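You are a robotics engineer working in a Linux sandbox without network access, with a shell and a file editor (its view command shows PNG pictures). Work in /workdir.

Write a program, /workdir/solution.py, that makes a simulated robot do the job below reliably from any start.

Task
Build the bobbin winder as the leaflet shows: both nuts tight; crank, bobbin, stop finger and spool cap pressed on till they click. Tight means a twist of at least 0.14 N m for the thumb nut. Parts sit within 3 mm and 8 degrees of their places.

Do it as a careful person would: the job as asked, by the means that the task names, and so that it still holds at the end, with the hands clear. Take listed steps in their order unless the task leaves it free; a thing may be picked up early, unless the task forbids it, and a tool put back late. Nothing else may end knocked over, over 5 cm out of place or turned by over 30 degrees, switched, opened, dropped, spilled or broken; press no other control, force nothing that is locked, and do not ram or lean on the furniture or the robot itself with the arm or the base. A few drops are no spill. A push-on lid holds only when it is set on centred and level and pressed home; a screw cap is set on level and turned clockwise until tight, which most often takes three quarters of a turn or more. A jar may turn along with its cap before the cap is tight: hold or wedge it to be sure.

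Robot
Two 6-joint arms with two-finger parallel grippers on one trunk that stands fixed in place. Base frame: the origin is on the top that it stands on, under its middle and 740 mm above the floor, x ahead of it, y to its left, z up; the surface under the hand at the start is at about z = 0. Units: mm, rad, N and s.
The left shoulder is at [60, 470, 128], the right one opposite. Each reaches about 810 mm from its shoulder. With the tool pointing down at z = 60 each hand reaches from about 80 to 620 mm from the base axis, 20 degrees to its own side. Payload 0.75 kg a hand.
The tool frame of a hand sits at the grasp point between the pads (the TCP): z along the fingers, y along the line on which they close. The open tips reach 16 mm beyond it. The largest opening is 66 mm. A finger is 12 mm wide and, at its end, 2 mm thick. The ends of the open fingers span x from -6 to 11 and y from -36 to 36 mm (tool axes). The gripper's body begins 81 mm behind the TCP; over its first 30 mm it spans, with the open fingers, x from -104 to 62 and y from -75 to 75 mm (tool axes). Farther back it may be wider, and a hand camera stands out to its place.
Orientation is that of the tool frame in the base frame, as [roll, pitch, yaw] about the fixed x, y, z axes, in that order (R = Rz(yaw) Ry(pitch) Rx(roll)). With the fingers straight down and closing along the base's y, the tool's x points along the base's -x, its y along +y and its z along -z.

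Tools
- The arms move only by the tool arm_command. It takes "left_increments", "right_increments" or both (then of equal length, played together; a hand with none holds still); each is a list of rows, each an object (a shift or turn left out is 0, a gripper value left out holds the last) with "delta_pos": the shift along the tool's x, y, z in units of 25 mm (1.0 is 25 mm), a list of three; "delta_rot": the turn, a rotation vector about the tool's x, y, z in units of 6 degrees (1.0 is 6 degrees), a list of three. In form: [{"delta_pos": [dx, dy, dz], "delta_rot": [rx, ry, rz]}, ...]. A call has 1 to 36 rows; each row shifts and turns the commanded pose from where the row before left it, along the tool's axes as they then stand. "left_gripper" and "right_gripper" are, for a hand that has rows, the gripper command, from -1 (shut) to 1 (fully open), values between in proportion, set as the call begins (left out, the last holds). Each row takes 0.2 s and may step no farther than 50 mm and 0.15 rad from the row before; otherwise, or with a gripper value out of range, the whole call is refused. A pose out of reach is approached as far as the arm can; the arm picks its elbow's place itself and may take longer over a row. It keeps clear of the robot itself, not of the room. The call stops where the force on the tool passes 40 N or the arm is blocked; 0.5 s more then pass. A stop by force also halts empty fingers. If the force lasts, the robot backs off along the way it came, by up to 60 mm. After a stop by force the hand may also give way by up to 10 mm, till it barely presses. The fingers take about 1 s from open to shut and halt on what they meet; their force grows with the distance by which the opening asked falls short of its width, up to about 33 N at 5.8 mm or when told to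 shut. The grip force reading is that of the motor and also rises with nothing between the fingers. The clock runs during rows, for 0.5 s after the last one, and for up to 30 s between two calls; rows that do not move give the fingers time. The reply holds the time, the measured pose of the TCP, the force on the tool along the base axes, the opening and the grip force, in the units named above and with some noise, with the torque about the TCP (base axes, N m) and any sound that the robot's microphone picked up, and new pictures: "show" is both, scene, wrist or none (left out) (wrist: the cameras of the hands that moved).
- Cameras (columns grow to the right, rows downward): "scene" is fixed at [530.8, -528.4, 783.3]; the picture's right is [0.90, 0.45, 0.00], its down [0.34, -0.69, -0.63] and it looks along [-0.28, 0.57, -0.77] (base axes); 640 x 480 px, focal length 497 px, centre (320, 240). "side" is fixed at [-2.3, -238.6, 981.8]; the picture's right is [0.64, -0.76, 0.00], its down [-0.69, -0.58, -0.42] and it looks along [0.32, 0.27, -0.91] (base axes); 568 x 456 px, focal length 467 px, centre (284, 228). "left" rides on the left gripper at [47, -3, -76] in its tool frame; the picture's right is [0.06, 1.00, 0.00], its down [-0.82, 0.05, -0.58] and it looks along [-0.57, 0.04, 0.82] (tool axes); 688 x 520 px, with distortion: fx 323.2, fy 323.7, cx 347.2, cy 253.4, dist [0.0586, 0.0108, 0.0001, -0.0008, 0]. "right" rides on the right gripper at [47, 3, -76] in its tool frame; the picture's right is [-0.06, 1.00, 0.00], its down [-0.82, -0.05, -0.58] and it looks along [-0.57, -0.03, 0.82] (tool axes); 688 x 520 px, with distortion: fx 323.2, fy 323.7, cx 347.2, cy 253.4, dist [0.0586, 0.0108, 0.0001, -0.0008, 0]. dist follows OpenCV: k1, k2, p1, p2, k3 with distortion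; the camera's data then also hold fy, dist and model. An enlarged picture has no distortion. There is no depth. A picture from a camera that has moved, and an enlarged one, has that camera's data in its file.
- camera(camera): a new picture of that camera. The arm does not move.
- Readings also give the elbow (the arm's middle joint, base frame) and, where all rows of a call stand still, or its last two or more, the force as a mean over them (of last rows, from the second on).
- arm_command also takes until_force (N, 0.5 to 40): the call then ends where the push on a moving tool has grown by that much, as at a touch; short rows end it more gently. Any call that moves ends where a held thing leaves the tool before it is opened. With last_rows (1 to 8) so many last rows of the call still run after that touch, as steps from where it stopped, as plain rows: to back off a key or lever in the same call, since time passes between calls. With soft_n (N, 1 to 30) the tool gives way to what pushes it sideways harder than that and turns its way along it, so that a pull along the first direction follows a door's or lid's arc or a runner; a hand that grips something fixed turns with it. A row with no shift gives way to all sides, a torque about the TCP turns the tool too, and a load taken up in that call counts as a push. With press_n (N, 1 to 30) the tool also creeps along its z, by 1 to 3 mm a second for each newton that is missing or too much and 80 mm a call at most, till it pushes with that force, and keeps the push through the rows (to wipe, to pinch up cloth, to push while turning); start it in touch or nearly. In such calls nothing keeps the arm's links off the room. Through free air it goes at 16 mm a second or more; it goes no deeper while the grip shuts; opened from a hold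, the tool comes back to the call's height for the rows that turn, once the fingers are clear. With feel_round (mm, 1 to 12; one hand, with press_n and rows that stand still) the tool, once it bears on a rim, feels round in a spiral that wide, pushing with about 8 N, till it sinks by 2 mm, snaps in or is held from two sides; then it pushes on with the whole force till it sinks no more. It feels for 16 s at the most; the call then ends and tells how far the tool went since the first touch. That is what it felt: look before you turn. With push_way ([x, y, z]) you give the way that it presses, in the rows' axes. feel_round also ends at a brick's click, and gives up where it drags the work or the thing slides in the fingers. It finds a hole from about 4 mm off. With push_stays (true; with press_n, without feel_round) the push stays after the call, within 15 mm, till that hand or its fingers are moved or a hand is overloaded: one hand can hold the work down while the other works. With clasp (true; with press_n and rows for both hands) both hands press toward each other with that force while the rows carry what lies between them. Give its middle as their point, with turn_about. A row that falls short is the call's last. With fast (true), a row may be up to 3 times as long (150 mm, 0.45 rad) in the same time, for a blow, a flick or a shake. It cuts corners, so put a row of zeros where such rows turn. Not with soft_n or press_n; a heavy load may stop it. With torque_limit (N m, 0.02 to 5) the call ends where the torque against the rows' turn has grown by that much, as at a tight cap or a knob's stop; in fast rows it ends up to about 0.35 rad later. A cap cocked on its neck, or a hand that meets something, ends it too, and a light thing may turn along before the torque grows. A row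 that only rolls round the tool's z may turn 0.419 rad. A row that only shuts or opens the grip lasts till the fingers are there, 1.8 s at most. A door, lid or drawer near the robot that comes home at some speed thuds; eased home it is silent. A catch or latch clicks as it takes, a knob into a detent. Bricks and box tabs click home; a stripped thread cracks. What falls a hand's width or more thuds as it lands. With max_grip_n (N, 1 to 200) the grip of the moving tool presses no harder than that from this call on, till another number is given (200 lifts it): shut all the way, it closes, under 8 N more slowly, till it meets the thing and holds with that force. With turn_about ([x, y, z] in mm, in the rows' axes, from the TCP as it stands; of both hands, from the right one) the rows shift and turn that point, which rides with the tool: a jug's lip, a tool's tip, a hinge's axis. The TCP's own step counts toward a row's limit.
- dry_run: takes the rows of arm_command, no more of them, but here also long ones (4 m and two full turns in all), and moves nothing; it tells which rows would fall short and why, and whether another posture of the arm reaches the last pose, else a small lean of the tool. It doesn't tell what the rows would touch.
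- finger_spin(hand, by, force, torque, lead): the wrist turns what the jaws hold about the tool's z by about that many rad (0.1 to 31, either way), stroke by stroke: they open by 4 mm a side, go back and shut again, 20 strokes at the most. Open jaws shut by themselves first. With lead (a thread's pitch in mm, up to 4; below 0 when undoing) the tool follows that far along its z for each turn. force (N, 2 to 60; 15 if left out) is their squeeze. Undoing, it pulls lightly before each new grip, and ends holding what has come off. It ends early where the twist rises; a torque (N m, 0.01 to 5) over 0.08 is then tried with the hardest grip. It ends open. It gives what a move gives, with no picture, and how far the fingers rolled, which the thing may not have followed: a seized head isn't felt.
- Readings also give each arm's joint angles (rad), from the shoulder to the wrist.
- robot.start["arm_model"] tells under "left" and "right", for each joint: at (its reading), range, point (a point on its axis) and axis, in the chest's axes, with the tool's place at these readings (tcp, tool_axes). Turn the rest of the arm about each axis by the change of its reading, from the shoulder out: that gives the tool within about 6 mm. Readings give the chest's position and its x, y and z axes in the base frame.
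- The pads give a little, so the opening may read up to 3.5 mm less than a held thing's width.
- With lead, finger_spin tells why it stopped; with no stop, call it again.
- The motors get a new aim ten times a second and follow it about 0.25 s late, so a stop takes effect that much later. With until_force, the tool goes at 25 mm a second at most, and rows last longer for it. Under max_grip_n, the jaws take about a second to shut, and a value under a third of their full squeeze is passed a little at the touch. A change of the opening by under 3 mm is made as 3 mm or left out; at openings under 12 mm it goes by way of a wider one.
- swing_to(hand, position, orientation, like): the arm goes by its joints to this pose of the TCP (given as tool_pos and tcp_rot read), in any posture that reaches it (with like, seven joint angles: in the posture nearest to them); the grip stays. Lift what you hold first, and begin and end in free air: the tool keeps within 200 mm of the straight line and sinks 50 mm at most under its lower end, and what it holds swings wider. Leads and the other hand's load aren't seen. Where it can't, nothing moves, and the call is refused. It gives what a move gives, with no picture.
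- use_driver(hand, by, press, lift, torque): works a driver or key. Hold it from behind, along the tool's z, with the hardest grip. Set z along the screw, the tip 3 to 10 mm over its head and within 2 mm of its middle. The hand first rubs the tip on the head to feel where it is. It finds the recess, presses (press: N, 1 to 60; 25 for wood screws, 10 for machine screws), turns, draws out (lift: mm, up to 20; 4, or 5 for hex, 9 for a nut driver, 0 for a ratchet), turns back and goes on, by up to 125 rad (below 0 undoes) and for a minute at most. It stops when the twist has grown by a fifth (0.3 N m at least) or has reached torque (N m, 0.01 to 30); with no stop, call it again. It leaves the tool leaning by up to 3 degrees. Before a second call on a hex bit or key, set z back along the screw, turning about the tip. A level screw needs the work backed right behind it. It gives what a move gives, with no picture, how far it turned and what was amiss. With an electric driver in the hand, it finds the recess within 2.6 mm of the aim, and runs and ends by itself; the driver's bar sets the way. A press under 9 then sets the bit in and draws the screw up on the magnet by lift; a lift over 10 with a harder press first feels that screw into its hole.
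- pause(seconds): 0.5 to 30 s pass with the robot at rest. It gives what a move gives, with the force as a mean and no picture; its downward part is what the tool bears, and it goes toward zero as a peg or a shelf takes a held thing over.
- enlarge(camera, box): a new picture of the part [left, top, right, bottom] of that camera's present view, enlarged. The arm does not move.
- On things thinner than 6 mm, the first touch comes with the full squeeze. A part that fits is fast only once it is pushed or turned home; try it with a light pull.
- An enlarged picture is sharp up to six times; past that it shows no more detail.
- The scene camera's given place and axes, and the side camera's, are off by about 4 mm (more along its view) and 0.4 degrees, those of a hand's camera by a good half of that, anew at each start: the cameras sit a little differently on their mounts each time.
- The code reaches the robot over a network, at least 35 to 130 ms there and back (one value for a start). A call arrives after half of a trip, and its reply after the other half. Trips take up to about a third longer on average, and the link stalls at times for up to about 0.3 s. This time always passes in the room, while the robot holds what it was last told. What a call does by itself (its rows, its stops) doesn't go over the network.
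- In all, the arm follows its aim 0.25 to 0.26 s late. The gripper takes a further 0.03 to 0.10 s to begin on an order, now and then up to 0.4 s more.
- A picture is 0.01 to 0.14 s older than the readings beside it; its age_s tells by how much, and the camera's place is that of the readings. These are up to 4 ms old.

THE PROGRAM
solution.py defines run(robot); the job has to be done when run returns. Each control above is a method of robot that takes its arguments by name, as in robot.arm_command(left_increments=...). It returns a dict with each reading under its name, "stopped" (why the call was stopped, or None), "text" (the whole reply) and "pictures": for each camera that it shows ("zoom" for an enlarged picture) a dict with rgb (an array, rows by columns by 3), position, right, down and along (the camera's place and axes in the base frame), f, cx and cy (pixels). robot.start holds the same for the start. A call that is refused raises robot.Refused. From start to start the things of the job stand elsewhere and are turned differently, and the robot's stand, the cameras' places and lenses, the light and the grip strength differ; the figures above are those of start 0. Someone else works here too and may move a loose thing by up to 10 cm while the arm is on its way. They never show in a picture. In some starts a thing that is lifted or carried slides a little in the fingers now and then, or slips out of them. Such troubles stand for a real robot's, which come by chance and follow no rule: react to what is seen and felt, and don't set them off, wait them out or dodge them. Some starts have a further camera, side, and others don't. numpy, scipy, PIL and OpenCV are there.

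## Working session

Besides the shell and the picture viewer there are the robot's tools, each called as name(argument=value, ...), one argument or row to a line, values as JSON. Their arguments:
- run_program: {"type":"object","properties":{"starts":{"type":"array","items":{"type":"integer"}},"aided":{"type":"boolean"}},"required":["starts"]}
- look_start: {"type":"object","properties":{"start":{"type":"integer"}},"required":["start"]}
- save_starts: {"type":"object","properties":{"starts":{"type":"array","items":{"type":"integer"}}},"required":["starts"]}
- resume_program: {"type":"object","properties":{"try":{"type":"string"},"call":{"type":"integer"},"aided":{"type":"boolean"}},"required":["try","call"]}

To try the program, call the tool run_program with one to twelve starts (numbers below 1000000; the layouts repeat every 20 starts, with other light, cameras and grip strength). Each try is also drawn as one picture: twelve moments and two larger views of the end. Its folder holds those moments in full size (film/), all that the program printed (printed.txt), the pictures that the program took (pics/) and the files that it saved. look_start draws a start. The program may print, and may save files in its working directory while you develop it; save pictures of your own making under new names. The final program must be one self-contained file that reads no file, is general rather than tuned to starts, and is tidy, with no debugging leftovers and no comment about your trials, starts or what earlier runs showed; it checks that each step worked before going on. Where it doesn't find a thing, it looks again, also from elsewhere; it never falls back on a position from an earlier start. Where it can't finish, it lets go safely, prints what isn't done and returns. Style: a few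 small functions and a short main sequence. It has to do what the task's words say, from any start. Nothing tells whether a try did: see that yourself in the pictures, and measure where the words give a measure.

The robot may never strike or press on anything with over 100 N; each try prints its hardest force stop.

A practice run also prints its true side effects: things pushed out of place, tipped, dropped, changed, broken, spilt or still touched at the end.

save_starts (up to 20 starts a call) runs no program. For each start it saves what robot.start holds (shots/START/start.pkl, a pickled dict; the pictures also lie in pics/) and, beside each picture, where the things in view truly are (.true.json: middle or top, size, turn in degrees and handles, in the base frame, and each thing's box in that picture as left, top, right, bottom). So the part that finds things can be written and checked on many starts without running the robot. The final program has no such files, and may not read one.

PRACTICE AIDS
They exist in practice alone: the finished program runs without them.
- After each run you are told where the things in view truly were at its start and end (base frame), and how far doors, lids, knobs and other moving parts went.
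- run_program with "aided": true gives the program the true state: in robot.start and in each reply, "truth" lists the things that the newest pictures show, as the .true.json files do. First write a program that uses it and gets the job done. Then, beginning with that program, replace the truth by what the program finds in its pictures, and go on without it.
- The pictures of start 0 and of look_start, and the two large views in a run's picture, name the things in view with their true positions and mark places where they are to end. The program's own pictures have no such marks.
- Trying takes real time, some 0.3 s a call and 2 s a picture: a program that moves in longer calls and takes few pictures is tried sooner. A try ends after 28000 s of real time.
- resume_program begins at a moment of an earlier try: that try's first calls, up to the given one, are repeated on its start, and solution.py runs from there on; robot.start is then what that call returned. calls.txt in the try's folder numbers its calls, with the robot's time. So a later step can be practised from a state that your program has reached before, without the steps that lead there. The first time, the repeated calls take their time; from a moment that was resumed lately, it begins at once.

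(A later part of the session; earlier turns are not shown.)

run_program(
  starts=[78,79,88,89,90,91,92,93,94,95,96,97],
)

```text
start 78: the program ran to its end; ended at 1814 s after 1171 calls; force stops 0; side effects: none; picture: runs/047_start78/film.png
truly, at the start (base frame, mm): drive wheel middle [311.0, -199.0, 24.0], turned 116.0 degrees; idler hub middle [87.0, 213.0, 7.0], turned 146.0 degrees; rubber tyre middle [220.0, 285.0, 5.0], turned 114.0 degrees; spindle middle [457.0, 310.0, 23.0], turned -71.0 degrees; bridge plate middle [318.0, -29.0, 16.0], turned -93.0 degrees; spool pin middle [337.0, 102.0, 49.0], turned -99.0 degrees; felt pad middle [353.0, 204.0, 20.0], turned -99.0 degrees; thread spool middle [224.0, 410.0, 26.0], turned 107.0 degrees; thread guide middle [345.0, 153.0, 32.0], turned -99.0 degrees; thumb nut middle [216.0, -354.0, 7.0], turned -35.0 degrees; thumb nut middle [398.0, -192.0, 7.0], turned -36.0 degrees; crank middle [155.0, -222.0, 8.0], turned 125.0 degrees; bobbin middle [508.0, 280.0, 6.0], turned 28.0 degrees; stop finger middle [403.0, -19.0, 6.0], turned 121.0 degrees; spool cap middle [446.0, -291.0, 6.0], turned 110.0 degrees; bridge rest middle [318.0, -28.0, 6.0], turned -93.0 degrees
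truly, at the end (base frame, mm): drive wheel middle [201.0, -80.0, 42.0], turned 152.0 degrees; idler hub middle [200.0, -37.0, 25.0], turned 147.0 degrees; rubber tyre middle [199.0, -37.0, 26.0], turned 78.0 degrees; spindle middle [199.0, -12.0, 41.0], turned -121.0 degrees; bridge plate middle [201.0, -54.0, 38.0], turned -89.0 degrees; spool pin middle [229.0, 60.0, 57.0], turned -113.0 degrees; felt pad middle [229.0, 60.0, 32.0], turned 18.0 degrees; thread spool middle [229.0, 60.0, 60.0], turned 48.0 degrees; thread guide middle [243.0, 27.0, 40.0], turned -88.0 degrees; thumb nut middle [203.0, -126.0, 48.0], turned 4.0 degrees; thumb nut middle [198.0, 16.0, 48.0], turned -30.0 degrees; bobbin middle [199.0, -12.0, 56.0], turned 60.0 degrees; stop finger middle [227.0, -11.0, 56.0], turned -89.0 degrees; spool cap middle [229.0, 60.0, 93.0], turned 154.0 degrees; pin rest middle [347.0, 151.0, 13.0], turned -99.0 degrees; thread cone middle [600.0, 475.0, 57.0], turned -20.0 degrees
The bobbin winder is built.

start 79: the program ran to its end; ended at 1660 s after 1047 calls; force stops 0; side effects: none; picture: runs/047_start79/film.png
truly, at the start (base frame, mm): drive wheel middle [78.0, -255.0, 24.0], turned 153.0 degrees; idler hub middle [443.0, 161.0, 7.0], turned 19.0 degrees; rubber tyre middle [83.0, 211.0, 5.0], turned 174.0 degrees; spindle middle [384.0, 211.0, 23.0], turned -7.0 degrees; bridge plate middle [396.0, 1.0, 16.0], turned -101.0 degrees; spool pin middle [312.0, 248.0, 49.0], turned -70.0 degrees; felt pad middle [276.0, 346.0, 20.0], turned -70.0 degrees; thread spool middle [499.0, 312.0, 26.0], turned -140.0 degrees; thread guide middle [294.0, 297.0, 32.0], turned -70.0 degrees; thumb nut middle [487.0, -14.0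, 7.0], turned -80.0 degrees; thumb nut middle [186.0, -102.0, 7.0], turned -166.0 degrees; crank middle [267.0, -262.0, 8.0], turned 21.0 degrees; bobbin middle [379.0, 439.0, 6.0], turned -30.0 degrees; stop finger middle [246.0, -145.0, 6.0], turned -30.0 degrees; spool cap middle [292.0, -374.0, 6.0], turned 16.0 degrees; winder base middle [270.0, 30.0, 29.0], turned -90.0 degrees
truly, at the end (base frame, mm): drive wheel middle [255.0, -15.0, 42.0], turned 119.0 degrees; idler hub middle [255.0, 28.0, 25.0], turned -18.0 degrees; rubber tyre middle [255.0, 28.0, 26.0], turned -178.0 degrees; spindle middle [255.0, 54.0, 41.0], turned -35.0 degrees; bridge plate middle [255.0, 11.0, 38.0], turned -91.0 degrees; spool pin middle [288.0, 124.0, 57.0], turned -88.0 degrees; felt pad middle [288.0, 125.0, 32.0], turned 30.0 degrees; thread spool middle [288.0, 125.0, 60.0], turned 174.0 degrees; thread guide middle [301.0, 91.0, 40.0], turned -90.0 degrees; thumb nut middle [255.0, 82.0, 48.0], turned 145.0 degrees; thumb nut middle [254.0, -60.0, 48.0], turned 115.0 degrees; crank middle [255.0, -31.0, 73.0], turned -91.0 degrees; bobbin middle [255.0, 54.0, 56.0], turned -106.0 degrees; stop finger middle [283.0, 54.0, 56.0], turned -92.0 degrees; spool cap middle [288.0, 124.0, 93.0], turned 92.0 degrees; pin rest middle [297.0, 294.0, 13.0], turned -70.0 degrees
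stop finger: the stop finger is not where it was
The bobbin winder is built.

start 88: the program ran to its end; ended at 1800 s after 1188 calls; force stops 0; side effects: none; picture: runs/047_start88/film.png
truly, at the start (base frame, mm): drive wheel middle [53.0, -250.0, 24.0], turned -92.0 degrees; idler hub middle [-11.0, 125.0, 7.0], turned 114.0 degrees; rubber tyre middle [123.0, 199.0, 5.0], turned -122.0 degrees; spindle middle [165.0, -240.0, 23.0], turned 83.0 degrees; bridge plate middle [273.0, -24.0, 16.0], turned -90.0 degrees; spool pin middle [220.0, 139.0, 49.0], turned -78.0 degrees; felt pad middle [198.0, 241.0, 20.0], turned -78.0 degrees; thread spool middle [314.0, 106.0, 26.0], turned 155.0 degrees; thread guide middle [209.0, 190.0, 32.0], turned -78.0 degrees; thumb nut middle [284.0, -337.0, 7.0], turned 31.0 degrees; thumb nut middle [170.0, -411.0, 7.0], turned 6.0 degrees; crank middle [396.0, -403.0, 8.0], turned 165.0 degrees; bobbin middle [92.0, 315.0, 6.0], turned -126.0 degrees; stop finger middle [324.0, -217.0, 6.0], turned 155.0 degrees; spool cap middle [338.0, -3.0, 6.0], turned -117.0 degrees; bridge rest middle [273.0, -23.0, 6.0], turned -90.0 degrees
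truly, at the end (base frame, mm): drive wheel middle [104.0, -122.0, 42.0], turned -104.0 degrees; idler hub middle [103.0, -79.0, 25.0], turned 171.0 degrees; rubber tyre middle [103.0, -79.0, 26.0], turned -137.0 degrees; spindle middle [103.0, -53.0, 41.0], turned 116.0 degrees; bridge plate middle [103.0, -96.0, 38.0], turned -90.0 degrees; spool pin middle [135.0, 18.0, 57.0], turned -86.0 degrees; felt pad middle [135.0, 17.0, 32.0], turned 60.0 degrees; thread spool middle [135.0, 18.0, 60.0], turned 140.0 degrees; thread guide middle [149.0, -15.0, 40.0], turned -90.0 degrees; thumb nut middle [103.0, -25.0, 48.0], turned 21.0 degrees; thumb nut middle [104.0, -167.0, 48.0], turned 40.0 degrees; crank middle [105.0, -138.0, 73.0], turned -86.0 degrees; bobbin middle [103.0, -53.0, 56.0], turned -138.0 degrees; stop finger middle [131.0, -53.0, 56.0], turned -90.0 degrees; spool cap middle [135.0, 18.0, 93.0], turned -105.0 degrees; thread cone middle [500.0, 425.0, 57.0], turned -20.0 degrees
The bobbin winder is built.

start 89: the program ran to its end; ended at 1716 s after 1056 calls; force stops 0; side effects: none; picture: runs/047_start89/film.png
truly, at the start (base frame, mm): drive wheel middle [101.0, -336.0, 24.0], turned -53.0 degrees; idler hub middle [432.0, 132.0, 7.0], turned -94.0 degrees; rubber tyre middle [177.0, 369.0, 5.0], turned -59.0 degrees; spindle middle [309.0, 69.0, 23.0], turned 159.0 degrees; bridge plate middle [365.0, -48.0, 16.0], turned -57.0 degrees; spool pin middle [357.0, 147.0, 49.0], turned -62.0 degrees; felt pad middle [309.0, 239.0, 20.0], turned -62.0 degrees; thread spool middle [230.0, 114.0, 26.0], turned -166.0 degrees; thread guide middle [333.0, 193.0, 32.0], turned -62.0 degrees; thumb nut middle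 [436.0, -274.0, 7.0], turned -139.0 degrees; thumb nut middle [282.0, -378.0, 7.0], turned 125.0 degrees; crank middle [361.0, -232.0, 8.0], turned -173.0 degrees; bobbin middle [420.0, 72.0, 6.0], turned 105.0 degrees; stop finger middle [45.0, -149.0, 6.0], turned -45.0 degrees; spool cap middle [180.0, -304.0, 6.0], turned -15.0 degrees; bridge rest middle [365.0, -47.0, 6.0], turned -57.0 degrees
truly, at the end (base frame, mm): drive wheel middle [206.0, -116.0, 42.0], turned -53.0 degrees; idler hub middle [205.0, -73.0, 25.0], turned -136.0 degrees; rubber tyre middle [205.0, -73.0, 26.0], turned -102.0 degrees; spindle middle [205.0, -47.0, 41.0], turned 146.0 degrees; bridge plate middle [206.0, -91.0, 38.0], turned -90.0 degrees; spool pin middle [237.0, 24.0, 57.0], turned -86.0 degrees; felt pad middle [237.0, 24.0, 32.0], turned -105.0 degrees; thread spool middle [237.0, 24.0, 60.0], turned 180.0 degrees; thread guide middle [251.0, -8.0, 40.0], turned -90.0 degrees; thumb nut middle [205.0, -19.0, 48.0], turned 162.0 degrees; thumb nut middle [206.0, -161.0, 48.0], turned 126.0 degrees; crank middle [206.0, -132.0, 73.0], turned -89.0 degrees; bobbin middle [205.0, -47.0, 56.0], turned 75.0 degrees; stop finger middle [233.0, -47.0, 56.0], turned -88.0 degrees; spool cap middle [237.0, 24.0, 93.0], turned -1.0 degrees; pin rest middle [334.0, 190.0, 13.0], turned -62.0 degrees
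The bobbin winder is built.

start 90: the program ran to its end; ended at 1698 s after 1071 calls; force stops 1, the hardest at 40 N; side effects: none; picture: runs/047_start90/film.png
truly, at the start (base frame, mm): drive wheel middle [138.0, -222.0, 24.0], turned 34.0 degrees; idler hub middle [253.0, 251.0, 7.0], turned 134.0 degrees; rubber tyre middle [352.0, 408.0, 5.0], turned 61.0 degrees; spindle middle [332.0, 333.0, 23.0], turned -73.0 degrees; bridge plate middle [393.0, 38.0, 16.0], turned -120.0 degrees; spool pin middle [423.0, 236.0, 49.0], turned -80.0 degrees; felt pad middle [406.0, 339.0, 20.0], turned -80.0 degrees; thread spool middle [103.0, 247.0, 26.0], turned -2.0 degrees; thread guide middle [414.0, 288.0, 32.0], turned -80.0 degrees; thumb nut middle [273.0, -317.0, 7.0], turned -127.0 degrees; thumb nut middle [293.0, -208.0, 7.0], turned 41.0 degrees; crank middle [363.0, -311.0, 8.0], turned 177.0 degrees; bobbin middle [184.0, 231.0, 6.0], turned 57.0 degrees; stop finger middle [143.0, -123.0, 6.0], turned 105.0 degrees; spool cap middle [387.0, -85.0, 6.0], turned 35.0 degrees; pin rest middle [414.0, 288.0, 13.0], turned -80.0 degrees
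truly, at the end (base frame, mm): drive wheel middle [251.0, -21.0, 42.0], turned 16.0 degrees; idler hub middle [252.0, 22.0, 25.0], turned 137.0 degrees; rubber tyre middle [252.0, 22.0, 26.0], turned 9.0 degrees; spindle middle [252.0, 47.0, 41.0], turned -120.0 degrees; bridge plate middle [252.0, 5.0, 38.0], turned -91.0 degrees; spool pin middle [287.0, 117.0, 57.0], turned -106.0 degrees; felt pad middle [286.0, 118.0, 32.0], turned -152.0 degrees; thread spool middle [287.0, 118.0, 60.0], turned 11.0 degrees; thread guide middle [299.0, 84.0, 40.0], turned -92.0 degrees; thumb nut middle [249.0, -66.0, 48.0], turned -124.0 degrees; thumb nut middle [253.0, 76.0, 48.0], turned 54.0 degrees; crank middle [250.0, -37.0, 73.0], turned -91.0 degrees; bobbin middle [252.0, 47.0, 56.0], turned 46.0 degrees; stop finger middle [280.0, 47.0, 56.0], turned -95.0 degrees; spool cap middle [287.0, 117.0, 93.0], turned 34.0 degrees; pin rest middle [416.0, 286.0, 13.0], turned -80.0 degrees
The bobbin winder is built.

start 91: the program ran to its end; ended at 667 s after 360 calls; force stops 0; side effects: none; picture: runs/047_start91/film.png
truly, at the start (base frame, mm): drive wheel middle [90.0, -244.0, 24.0], turned -91.0 degrees; idler hub middle [290.0, 375.0, 7.0], turned -45.0 degrees; rubber tyre middle [121.0, 211.0, 5.0], turned -144.0 degrees; spindle middle [200.0, 403.0, 23.0], turned -134.0 degrees; bridge plate middle [324.0, 68.0, 16.0], turned -101.0 degrees; spool pin middle [411.0, 136.0, 49.0], turned -92.0 degrees; felt pad middle [415.0, 240.0, 20.0], turned -92.0 degrees; thread spool middle [290.0, 254.0, 26.0], turned 37.0 degrees; thread guide middle [413.0, 188.0, 32.0], turned -92.0 degrees; thumb nut middle [267.0, -144.0,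 7.0], turned -52.0 degrees; thumb nut middle [312.0, -329.0, 7.0], turned 73.0 degrees; crank middle [403.0, -162.0, 8.0], turned -131.0 degrees; bobbin middle [124.0, 340.0, 6.0], turned 27.0 degrees; stop finger middle [256.0, -200.0, 6.0], turned -84.0 degrees; spool cap middle [170.0, -156.0, 6.0], turned 10.0 degrees; winder base middle [220.0, 30.0, 29.0], turned -90.0 degrees
truly, at the end (base frame, mm): drive wheel middle [206.0, -15.0, 42.0], turned -106.0 degrees; idler hub middle [310.0, 355.0, 7.0], turned -44.0 degrees; rubber tyre middle [121.0, 211.0, 5.0], turned -144.0 degrees; spindle middle [200.0, 403.0, 23.0], turned -134.0 degrees; bridge plate middle [324.0, 68.0, 16.0], turned -101.0 degrees; spool pin middle [411.0, 136.0, 49.0], turned -92.0 degrees; felt pad middle [415.0, 240.0, 20.0], turned -92.0 degrees; thread spool middle [290.0, 254.0, 26.0], turned 37.0 degrees; thread guide middle [413.0, 188.0, 32.0], turned -92.0 degrees; thumb nut middle [267.0, -144.0, 7.0], turned -52.0 degrees; thumb nut middle [312.0, -329.0, 7.0], turned 73.0 degrees; crank middle [403.0, -162.0, 8.0], turned -131.0 degrees; bobbin middle [124.0, 340.0, 6.0], turned 27.0 degrees; stop finger middle [256.0, -200.0, 6.0], turned -84.0 degrees; spool cap middle [170.0, -156.0, 6.0], turned 10.0 degrees; pin rest middle [413.0, 188.0, 13.0], turned -92.0 degrees
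idler hub: stopped in row 6 (left hand): the held thing left the tool; the commanded pose is now the measured one
idler hub: the idler hub is not where it was
idler hub: the idler hub is not where it was
Stopped: the idler hub was not found
Not fitted: idler hub, rubber tyre, spindle, bridge plate, thumb nut, thumb nut, bobbin, crank, stop finger, thread guide, spool pin, felt pad, thread spool, spool cap

start 92: the program ran to its end; ended at 1961 s after 1249 calls; force stops 0; side effects: none; picture: runs/047_start92/film.png
truly, at the start (base frame, mm): drive wheel middle [41.0, -242.0, 24.0], turned -60.0 degrees; idler hub middle [439.0, 54.0, 7.0], turned -14.0 degrees; rubber tyre middle [412.0, 265.0, 5.0], turned -6.0 degrees; spindle middle [247.0, 230.0, 23.0], turned 58.0 degrees; bridge plate middle [414.0, -123.0, 16.0], turned -101.0 degrees; spool pin middle [362.0, 80.0, 49.0], turned -91.0 degrees; felt pad middle [365.0, 184.0, 20.0], turned -91.0 degrees; thread spool middle [170.0, 89.0, 26.0], turned -176.0 degrees; thread guide middle [364.0, 132.0, 32.0], turned -91.0 degrees; thumb nut middle [356.0, -19.0, 7.0], turned 172.0 degrees; thumb nut middle [215.0, -484.0, 7.0], turned 103.0 degrees; crank middle [248.0, -251.0, 8.0], turned -4.0 degrees; bobbin middle [217.0, 99.0, 6.0], turned 3.0 degrees; stop finger middle [331.0, -246.0, 6.0], turned -77.0 degrees; spool cap middle [269.0, -386.0, 6.0], turned 112.0 degrees; winder base middle [270.0, -70.0, 29.0], turned -90.0 degrees
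truly, at the end (base frame, mm): drive wheel middle [248.0, -123.0, 42.0], turned -88.0 degrees; idler hub middle [247.0, -80.0, 25.0], turned -64.0 degrees; rubber tyre middle [247.0, -80.0, 26.0], turned -65.0 degrees; spindle middle [246.0, -54.0, 41.0], turned 33.0 degrees; bridge plate middle [248.0, -97.0, 38.0], turned -88.0 degrees; spool pin middle [275.0, 18.0, 57.0], turned -119.0 degrees; felt pad middle [275.0, 18.0, 32.0], turned 32.0 degrees; thread spool middle [275.0, 18.0, 60.0], turned -161.0 degrees; thread guide middle [290.0, -14.0, 40.0], turned -88.0 degrees; thumb nut middle [245.0, -26.0, 48.0], turned -179.0 degrees; thumb nut middle [250.0, -168.0, 48.0], turned 151.0 degrees; crank middle [249.0, -138.0, 73.0], turned -89.0 degrees; bobbin middle [246.0, -54.0, 56.0], turned -57.0 degrees; stop finger middle [273.0, -53.0, 56.0], turned -90.0 degrees; spool cap middle [275.0, 18.0, 93.0], turned 160.0 degrees; pin rest middle [363.0, 128.0, 13.0], turned -92.0 degrees
idler hub: the fingers missed the idler hub
idler hub: the fingers missed the idler hub
idler hub: the fingers missed the idler hub
The bobbin winder is built.

start 93: the program ran to its end; ended at 1576 s after 971 calls; force stops 1, the hardest at 40 N; side effects: none; picture: runs/047_start93/film.png
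truly, at the start (base frame, mm): drive wheel middle [83.0, -249.0, 24.0], turned 139.0 degrees; idler hub middle [445.0, -35.0, 7.0], turned -82.0 degrees; rubber tyre middle [239.0, 315.0, 5.0], turned 20.0 degrees; spindle middle [242.0, 137.0, 23.0], turned -131.0 degrees; bridge plate middle [335.0, 23.0, 16.0], turned -112.0 degrees; spool pin middle [357.0, 172.0, 49.0], turned -88.0 degrees; felt pad middle [354.0, 276.0, 20.0], turned -88.0 degrees; thread spool middle [420.0, 306.0, 26.0], turned -165.0 degrees; thread guide middle [355.0, 224.0, 32.0], turned -88.0 degrees; thumb nut middle [317.0, -201.0, 7.0], turned -108.0 degrees; thumb nut middle [355.0, -289.0, 7.0], turned -175.0 degrees; crank middle [475.0, -297.0, 8.0], turned 18.0 degrees; bobbin middle [277.0, 230.0, 6.0], turned 36.0 degrees; stop finger middle [166.0, -205.0, 6.0], turned 98.0 degrees; spool cap middle [375.0, -113.0, 6.0], turned -83.0 degrees; pin rest middle [355.0, 224.0, 13.0], turned -88.0 degrees
truly, at the end (base frame, mm): drive wheel middle [206.0, -65.0, 42.0], turned 124.0 degrees; idler hub middle [206.0, -22.0, 25.0], turned 22.0 degrees; rubber tyre middle [206.0, -22.0, 26.0], turned -17.0 degrees; spindle middle [206.0, 4.0, 41.0], turned -146.0 degrees; bridge plate middle [206.0, -39.0, 38.0], turned -90.0 degrees; spool pin middle [238.0, 75.0, 57.0], turned -100.0 degrees; felt pad middle [238.0, 75.0, 32.0], turned 15.0 degrees; thread spool middle [238.0, 75.0, 60.0], turned 165.0 degrees; thread guide middle [252.0, 42.0, 40.0], turned -90.0 degrees; thumb nut middle [206.0, 32.0, 48.0], turned -90.0 degrees; thumb nut middle [206.0, -110.0, 48.0], turned 163.0 degrees; crank middle [206.0, -81.0, 73.0], turned -90.0 degrees; bobbin middle [206.0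, 4.0, 56.0], turned 4.0 degrees; stop finger middle [233.0, 4.0, 56.0], turned -90.0 degrees; spool cap middle [238.0, 75.0, 93.0], turned -62.0 degrees; pin rest middle [357.0, 223.0, 13.0], turned -89.0 degrees
spindle: stopped in row 1 (left hand): the force on the tool passed its limit at 40 N (the readings are from after the stop); the commanded pose is now the measured one
The bobbin winder is built.

start 94: the program ran to its end; ended at 2082 s after 1336 calls; force stops 1, the hardest at 40 N; side effects: none; picture: runs/047_start94/film.png
truly, at the start (base frame, mm): drive wheel middle [266.0, -149.0, 24.0], turned 174.0 degrees; idler hub middle [193.0, 212.0, 7.0], turned 165.0 degrees; rubber tyre middle [39.0, 161.0, 5.0], turned 73.0 degrees; spindle middle [368.0, -37.0, 23.0], turned 39.0 degrees; bridge plate middle [286.0, 32.0, 16.0], turned -97.0 degrees; spool pin middle [306.0, 171.0, 49.0], turned -97.0 degrees; felt pad middle [319.0, 274.0, 20.0], turned -97.0 degrees; thread spool middle [164.0, 349.0, 26.0], turned -69.0 degrees; thread guide middle [312.0, 223.0, 32.0], turned -97.0 degrees; thumb nut middle [364.0, -231.0, 7.0], turned -52.0 degrees; thumb nut middle [268.0, -224.0, 7.0], turned 38.0 degrees; crank middle [-28.0, -252.0, 8.0], turned 136.0 degrees; bobbin middle [352.0, 96.0, 6.0], turned -38.0 degrees; stop finger middle [94.0, -4.0, 6.0], turned 4.0 degrees; spool cap middle [120.0, -294.0, 6.0], turned 34.0 degrees; pin rest middle [312.0, 223.0, 13.0], turned -97.0 degrees
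truly, at the end (base frame, mm): drive wheel middle [150.0, -26.0, 42.0], turned -170.0 degrees; idler hub middle [150.0, 17.0, 25.0], turned 150.0 degrees; rubber tyre middle [150.0, 17.0, 26.0], turned 75.0 degrees; spindle middle [150.0, 42.0, 41.0], turned 56.0 degrees; bridge plate middle [150.0, 0.0, 38.0], turned -90.0 degrees; spool pin middle [180.0, 112.0, 57.0], turned -122.0 degrees; felt pad middle [182.0, 114.0, 33.0], turned -150.0 degrees; thread spool middle [181.0, 113.0, 60.0], turned -99.0 degrees; thread guide middle [196.0, 80.0, 40.0], turned -90.0 degrees; thumb nut middle [150.0, 70.0, 48.0], turned -35.0 degrees; thumb nut middle [151.0, -72.0, 48.0], turned 44.0 degrees; crank middle [151.0, -42.0, 73.0], turned -89.0 degrees; bobbin middle [150.0, 42.0, 56.0], turned -67.0 degrees; stop finger middle [178.0, 42.0, 56.0], turned -86.0 degrees; spool cap middle [179.0, 111.0, 93.0], turned -130.0 degrees; pin rest middle [312.0, 221.0, 13.0], turned -98.0 degrees
idler hub: the idler hub is not where it was
The bobbin winder is built.

start 95: the program ran to its end; ended at 1965 s after 1239 calls; force stops 0; side effects: none; picture: runs/047_start95/film.png
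truly, at the start (base frame, mm): drive wheel middle [216.0, -232.0, 24.0], turned -31.0 degrees; idler hub middle [508.0, 213.0, 7.0], turned 180.0 degrees; rubber tyre middle [425.0, 348.0, 5.0], turned -21.0 degrees; spindle middle [216.0, 182.0, 23.0], turned 152.0 degrees; bridge plate middle [323.0, -40.0, 16.0], turned -87.0 degrees; spool pin middle [423.0, 159.0, 49.0], turned -88.0 degrees; felt pad middle [420.0, 263.0, 20.0], turned -88.0 degrees; thread spool middle [-3.0, 105.0, 26.0], turned -172.0 degrees; thread guide middle [422.0, 211.0, 32.0], turned -88.0 degrees; thumb nut middle [128.0, -115.0, 7.0], turned 58.0 degrees; thumb nut middle [89.0, -314.0, 7.0], turned -37.0 degrees; crank middle [293.0, -342.0, 8.0], turned -68.0 degrees; bobbin middle [336.0, 93.0, 6.0], turned 126.0 degrees; stop finger middle [140.0, -221.0, 6.0], turned 35.0 degrees; spool cap middle [395.0, -227.0, 6.0], turned 157.0 degrees; bridge rest middle [323.0, -39.0, 6.0], turned -87.0 degrees
truly, at the end (base frame, mm): drive wheel middle [199.0, -86.0, 42.0], turned -13.0 degrees; rubber tyre middle [197.0, -43.0, 26.0], turned -85.0 degrees; spindle middle [196.0, -17.0, 41.0], turned 143.0 degrees; bridge plate middle [198.0, -61.0, 38.0], turned -88.0 degrees; spool pin middle [224.0, 56.0, 57.0], turned -109.0 degrees; felt pad middle [224.0, 56.0, 32.0], turned -145.0 degrees; thread spool middle [225.0, 56.0, 60.0], turned 177.0 degrees; thread guide middle [240.0, 24.0, 40.0], turned -89.0 degrees; thumb nut middle [194.0, 11.0, 48.0], turned -54.0 degrees; thumb nut middle [201.0, -131.0, 48.0], turned -53.0 degrees; crank middle [200.0, -102.0, 73.0], turned -88.0 degrees; bobbin middle [196.0, -17.0, 56.0], turned 114.0 degrees; stop finger middle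 [223.0, -16.0, 56.0], turned -87.0 degrees; spool cap middle [224.0, 56.0, 93.0], turned -154.0 degrees; pin rest middle [424.0, 205.0, 13.0], turned -88.0 degrees; thread cone middle [600.0, 475.0, 57.0], turned -20.0 degrees
The bobbin winder is built.

start 96: the program ran to its end; ended at 1890 s after 1163 calls; force stops 1, the hardest at 40 N; side effects: none; picture: runs/047_start96/film.png
truly, at the start (base frame, mm): drive wheel middle [287.0, -237.0, 24.0], turned 40.0 degrees; idler hub middle [54.0, 111.0, 7.0], turned -66.0 degrees; rubber tyre middle [195.0, 537.0, 5.0], turned 62.0 degrees; spindle middle [407.0, 308.0, 23.0], turned 87.0 degrees; bridge plate middle [343.0, 43.0, 16.0], turned -116.0 degrees; spool pin middle [306.0, 260.0, 49.0], turned -105.0 degrees; felt pad middle [334.0, 360.0, 20.0], turned -105.0 degrees; thread spool middle [210.0, 246.0, 26.0], turned -77.0 degrees; thread guide middle [320.0, 310.0, 32.0], turned -105.0 degrees; thumb nut middle [441.0, -180.0, 7.0], turned -65.0 degrees; thumb nut middle [213.0, -212.0, 7.0], turned 54.0 degrees; crank middle [440.0, -12.0, 8.0], turned 53.0 degrees; bobbin middle [429.0, 206.0, 6.0], turned -137.0 degrees; stop finger middle [183.0, -141.0, 6.0], turned 38.0 degrees; spool cap middle [394.0, -110.0, 6.0], turned -108.0 degrees; bridge rest middle [343.0, 44.0, 6.0], turned -116.0 degrees
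truly, at the end (base frame, mm): drive wheel middle [203.0, 32.0, 42.0], turned 68.0 degrees; idler hub middle [203.0, 75.0, 25.0], turned -92.0 degrees; rubber tyre middle [203.0, 75.0, 26.0], turned -51.0 degrees; spindle middle [203.0, 100.0, 41.0], turned 41.0 degrees; bridge plate middle [203.0, 57.0, 38.0], turned -90.0 degrees; spool pin middle [235.0, 172.0, 57.0], turned -120.0 degrees; felt pad middle [235.0, 171.0, 32.0], turned -180.0 degrees; thread spool middle [235.0, 171.0, 60.0], turned -77.0 degrees; thread guide middle [249.0, 138.0, 40.0], turned -90.0 degrees; thumb nut middle [203.0, 129.0, 48.0], turned -92.0 degrees; thumb nut middle [203.0, -13.0, 48.0], turned 41.0 degrees; crank middle [203.0, 16.0, 73.0], turned -90.0 degrees; bobbin middle [203.0, 100.0, 56.0], turned -167.0 degrees; stop finger middle [230.0, 101.0, 56.0], turned -91.0 degrees; spool cap middle [235.0, 172.0, 93.0], turned -82.0 degrees; pin rest middle [323.0, 307.0, 13.0], turned -106.0 degrees
idler hub: stopped in row 6 (left hand): the held thing left the tool; the commanded pose is now the measured one
stop finger: the fingers did not get to the stop finger
The bobbin winder is built.

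start 97: the program ran to its end; ended at 1576 s after 998 calls; force stops 2, the hardest at 40 N; side effects: none; picture: runs/047_start97/film.png
truly, at the start (base frame, mm): drive wheel middle [250.0, -286.0, 24.0], turned 59.0 degrees; idler hub middle [433.0, 114.0, 7.0], turned 17.0 degrees; rubber tyre middle [209.0, 312.0, 5.0], turned -79.0 degrees; spindle middle [81.0, 259.0, 23.0], turned 59.0 degrees; bridge plate middle [324.0, 66.0, 16.0], turned -80.0 degrees; spool pin middle [338.0, 198.0, 49.0], turned -91.0 degrees; felt pad middle [340.0, 302.0, 20.0], turned -91.0 degrees; thread spool middle [165.0, 249.0, 26.0], turned -14.0 degrees; thread guide middle [339.0, 250.0, 32.0], turned -91.0 degrees; thumb nut middle [284.0, -217.0, 7.0], turned -43.0 degrees; thumb nut middle [328.0, -141.0, 7.0], turned -67.0 degrees; crank middle [410.0, -10.0, 8.0], turned 132.0 degrees; bobbin middle [426.0, 271.0, 6.0], turned 7.0 degrees; stop finger middle [77.0, 11.0, 6.0], turned -61.0 degrees; spool cap middle [434.0, -134.0, 6.0], turned -43.0 degrees; bridge rest middle [323.0, 67.0, 6.0], turned -80.0 degrees
truly, at the end (base frame, mm): drive wheel middle [204.0, 33.0, 42.0], turned 89.0 degrees; idler hub middle [204.0, 76.0, 25.0], turned -27.0 degrees; rubber tyre middle [204.0, 76.0, 26.0], turned -125.0 degrees; spindle middle [204.0, 101.0, 41.0], turned 73.0 degrees; bridge plate middle [204.0, 58.0, 38.0], turned -91.0 degrees; spool pin middle [338.0, 198.0, 49.0], turned -91.0 degrees; felt pad middle [340.0, 302.0, 20.0], turned -91.0 degrees; thread spool middle [165.0, 249.0, 26.0], turned -14.0 degrees; thread guide middle [339.0, 250.0, 32.0], turned -91.0 degrees; thumb nut middle [203.0, -12.0, 48.0], turned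 -42.0 degrees; thumb nut middle [204.0, 130.0, 48.0], turned -95.0 degrees; crank middle [204.0, 17.0, 73.0], turned -90.0 degrees; bobbin middle [204.0, 101.0, 56.0], turned -24.0 degrees; stop finger middle [244.0, 94.0, 57.0], turned 31.0 degrees; spool cap middle [434.0, -134.0, 6.0], turned -43.0 degrees; pin rest middle [339.0, 250.0, 13.0], turned -91.0 degrees
Stopped: the stop finger did not go home
Not fitted: stop finger, thread guide, spool pin, felt pad, thread spool, spool cap
```

```bash
cd /workdir && echo == 91 && sed -n '/CHECKPOINT 0/,$p' runs/047_start91/log.txt | cut -c1-200 && echo == 97 && sed -n '/CHECKPOINT 8/,$p' runs/047_start97/log.txt | cut -c1-200
```

```text
== 91
CHECKPOINT 0 127 clock 252.1 17:56:40 cpu 95
   dry 128 every row is in reach
PLAN idler hub left 128 seated yaw 330 270 lean -0
  seen 135 [-0.03 -1.68 -1.01 -0.77 -1.21  0.  ] score 0.83 share 0.74
  grasp [-0.15  0.04  0.14  0.03 -0.4  -0.83] width 20.5
   call 143 arm_command | clock: 276.4 / left joints allow a turn about the tool's z of: [2.967, -2.967] / stopped in row 6 (left hand): the held thing left the tool; the commanded pose is now the mea
TROUBLE 143 stopped in row 6 (left hand): the held thing left the tool; the commanded pose is now the measured one (array([269.79, 294.92,  71.05]), 0.0)
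  found idler hub 0.52 [307.87 358.03   5.86] tilt 0
PLAN idler hub left 151 seated yaw 30 270 lean -0
  seen 156 [-0.23 -1.3  10.    0.21 -0.21 -0.  ] score 0.42 share 0.42
TROUBLE 156 the idler hub is not where it was (array([308.39, 358.85,  37.1 ]), 33.0)
  found idler hub 0.48 [305.91 356.83   3.91] tilt 0
PLAN idler hub left 164 seated yaw 45 270 lean -0
  seen 169 [ 1.43 -0.15 10.19  0.17 -0.03  0.  ] score 0.43 share 0.42
TROUBLE 169 the idler hub is not where it was (array([306.5 , 356.27,  36.47]), 33.0)
  found thread spool 0.76 [286.51 255.02  -2.69] tilt 1
FAILED 355 the idler hub was not found
END 666.9
== 97
CHECKPOINT 8 843 clock 1301.1 18:24:27 cpu 190
PLAN stop finger left 843 seated yaw 28 0 lean 17
  seen 850 [ 1.93  0.2   0.08  0.18 -0.    0.49] score 0.87 share 0.79
  grasp [-0.6  -0.68  0.2  -0.41  0.15  0.02] width 13.0
  held 861 [ 0.66  0.01 -0.62 -0.14  0.22  0.22] tilt 0.3 share 0.84 0.80 pinch [ 2.4  -0.02 10.52]
  base 862 [ 0.94 -0.04 -0.02  0.01  0.14 -0.16] share 0.77
   engage True 868 [-0.63 -0.54 -3.61  0.28  0.5   0.16] F [-2.4  4.5  1.3] w 13.0
   down lead 8.0 869 [-0.26 -0.53 -5.93 -0.18  0.32 -0.26] F [ 3.1 -3.7 13.6] w 13.0
  base 876 [-0.34 -0.31 -0.39  0.15 -0.15 -0.01] share 0.75
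  inspect 877 [-0.27  0.25  1.82  0.22 -1.61  0.11] score 0.89 share 0.87
      press z 63.6 [-2.6 -1.6 12. ] [  3.48 -10.76  -0.05  22.09   2.91  -2.55] 7.6
      press z 63.1 [-3.1 -5.3 20.8] [ 10.45 -20.    -7.22  36.39   5.55  -1.46] 7.6
      press z 63.1 [-6.3 -4.5 24. ] [ 14.54 -26.1  -12.02  46.63   9.21  -3.84] 7.6
      press z 62.8 [-5.6 -7.9 27.6] [ 20.11 -32.34 -13.7   49.65   8.86   1.76] 7.6
      press z 62.8 [-6.9 -9.  32.4] [ 21.83 -35.45 -16.41  56.37  10.77  -0.39] 7.6
      press z 62.8 [-7.3 -9.6 33.3] [ 26.02 -38.83 -17.05  54.45   9.93   2.12] 7.6
      press z 62.7 [ -7.3 -11.8  34.9] [ 26.59 -40.77 -18.25  59.28  11.2   -2.77] 7.9
      press z 62.7 [ -8.  -11.5  37.2] [ 27.34 -43.46 -18.75  64.09  11.11  -2.58] 7.9
  base 897 [ 0.17  0.13 -0.08  0.19 -0.21  0.03] share 0.76
  inspect 898 [  0.16  -0.45   1.46   0.22   0.18 -35.6 ] score 0.67 share 0.54
   turned back 904 -35.600793220099774 13.3 -0.12
  base 910 [-0.01  0.16 -0.1   0.33 -0.19 -0.04] share 0.77
  inspect 911 [ -0.07  -0.33   2.7    1.05  -0.08 -32.97] score 0.59 share 0.55
   turned back 920 -32.96773226672522 13.3 -0.06
  base 926 [-0.17  0.11 -0.22  0.24 -0.29 -0.02] share 0.76
  inspect 927 [  0.32  -0.24   2.57   2.92   0.2  -35.47] score 0.69 share 0.69
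   turned back 934 -35.46533488263652 13.3 -0.01
  base 940 [-0.28 -0.23 -0.05  0.2  -0.12 -0.03] share 0.77
  inspect 941 [ 0.26  0.11  2.02  3.21 -0.81  2.91] score 0.70 share 0.70
      press z 63.0 [-0.4  0.3 11.2] [ 0.91 -9.68 -3.15  3.61 -8.79 -2.9 ] 8.6
      press z 62.5 [-0.2 -4.7 13.4] [  1.89 -19.16 -11.31   8.22 -14.02  -1.79] 8.6
      press z 62.5 [ 2.1 -6.2 19. ] [  5.68 -28.47 -18.95   6.95 -20.24   7.16] 8.6
      press z 62.4 [  3.  -15.1  23.6] [  5.55 -35.06 -24.94  12.31 -24.01   0.29] 8.6
      press z 62.4 [  3.9 -15.2  26.1] [  5.54 -40.17 -29.08  16.75 -27.17  -1.85] 8.6
      press z 62.4 [  4.9 -18.8  29.9] [  5.48 -44.17 -32.51  19.99 -29.7   -1.86] 8.6
   call 957 arm_command | clock: 1507.5 / left joints allow a turn about the tool's z of: [5.76, -0.175] / stops so far: 1, the hardest at 40 N / stopped in row 5 (left hand): the force on the tool pa
      press z 63.1 [-0.2  0.6  2.9] [0. 0. 0. 0. 0. 0.] 8.6
  base 963 [-0.2   0.34  0.03  0.18 -0.12  0.03] share 0.77
  inspect 964 [ 0.19 -0.13  2.44  2.93  0.29 -6.01] score 0.68 share 0.66
   turned back 970 -6.009709782601577 13.0 0.03
  base 976 [ 0.02 -0.03 -0.03  0.19 -0.12 -0.  ] share 0.78
  inspect 977 [ 0.39 -0.13  2.4   0.8   1.74 -1.79] score 0.66 share 0.66
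      press z 62.8 [1.1 1.  9.5] [-0.91 -7.51 -2.4   4.29 -5.09 -4.05] 7.9
      press z 62.4 [ 2.5 -4.7 17.3] [  0.01 -17.96 -10.57   4.09 -12.52  -0.99] 7.9
      press z 62.4 [ 3.8 -7.4 20.6] [  1.69 -25.97 -16.26   2.19 -18.94   3.34] 7.9
      press z 62.4 [  5.1 -11.4  22.8] [  1.84 -32.27 -21.44   3.96 -23.43   3.63] 7.9
      press z 62.3 [  7.6 -15.1  30.1] [  3.3  -36.78 -26.95   2.1  -25.64   7.15] 7.9
      press z 62.3 [  7.1 -16.3  27.1] [  3.   -40.16 -27.33   3.45 -29.95   6.63] 7.9
      press z 62.3 [  7.2 -16.9  29.1] [  3.77 -43.01 -31.61   2.4  -30.65   3.7 ] 7.9
      press z 62.3 [  6.7 -15.4  29.8] [  3.95 -46.16 -33.48   2.94 -32.78   5.09] 7.9
      press z 62.4 [  5.9 -13.7  29.5] [  3.79 -49.07 -35.43   3.7  -34.36   4.96] 7.9
   call 992 arm_command | clock: 1566.7 / left joints allow a turn about the tool's z of: [5.934, -0.175] / stops so far: 2, the hardest at 40 N / stopped in row 5 (left hand): the force on the tool p
      press z 63.2 [-0.3  0.1  4.3] [0. 0. 0. 0. 0. 0.] 7.9
FAILED 993 the stop finger did not go home
END 1576.5
```

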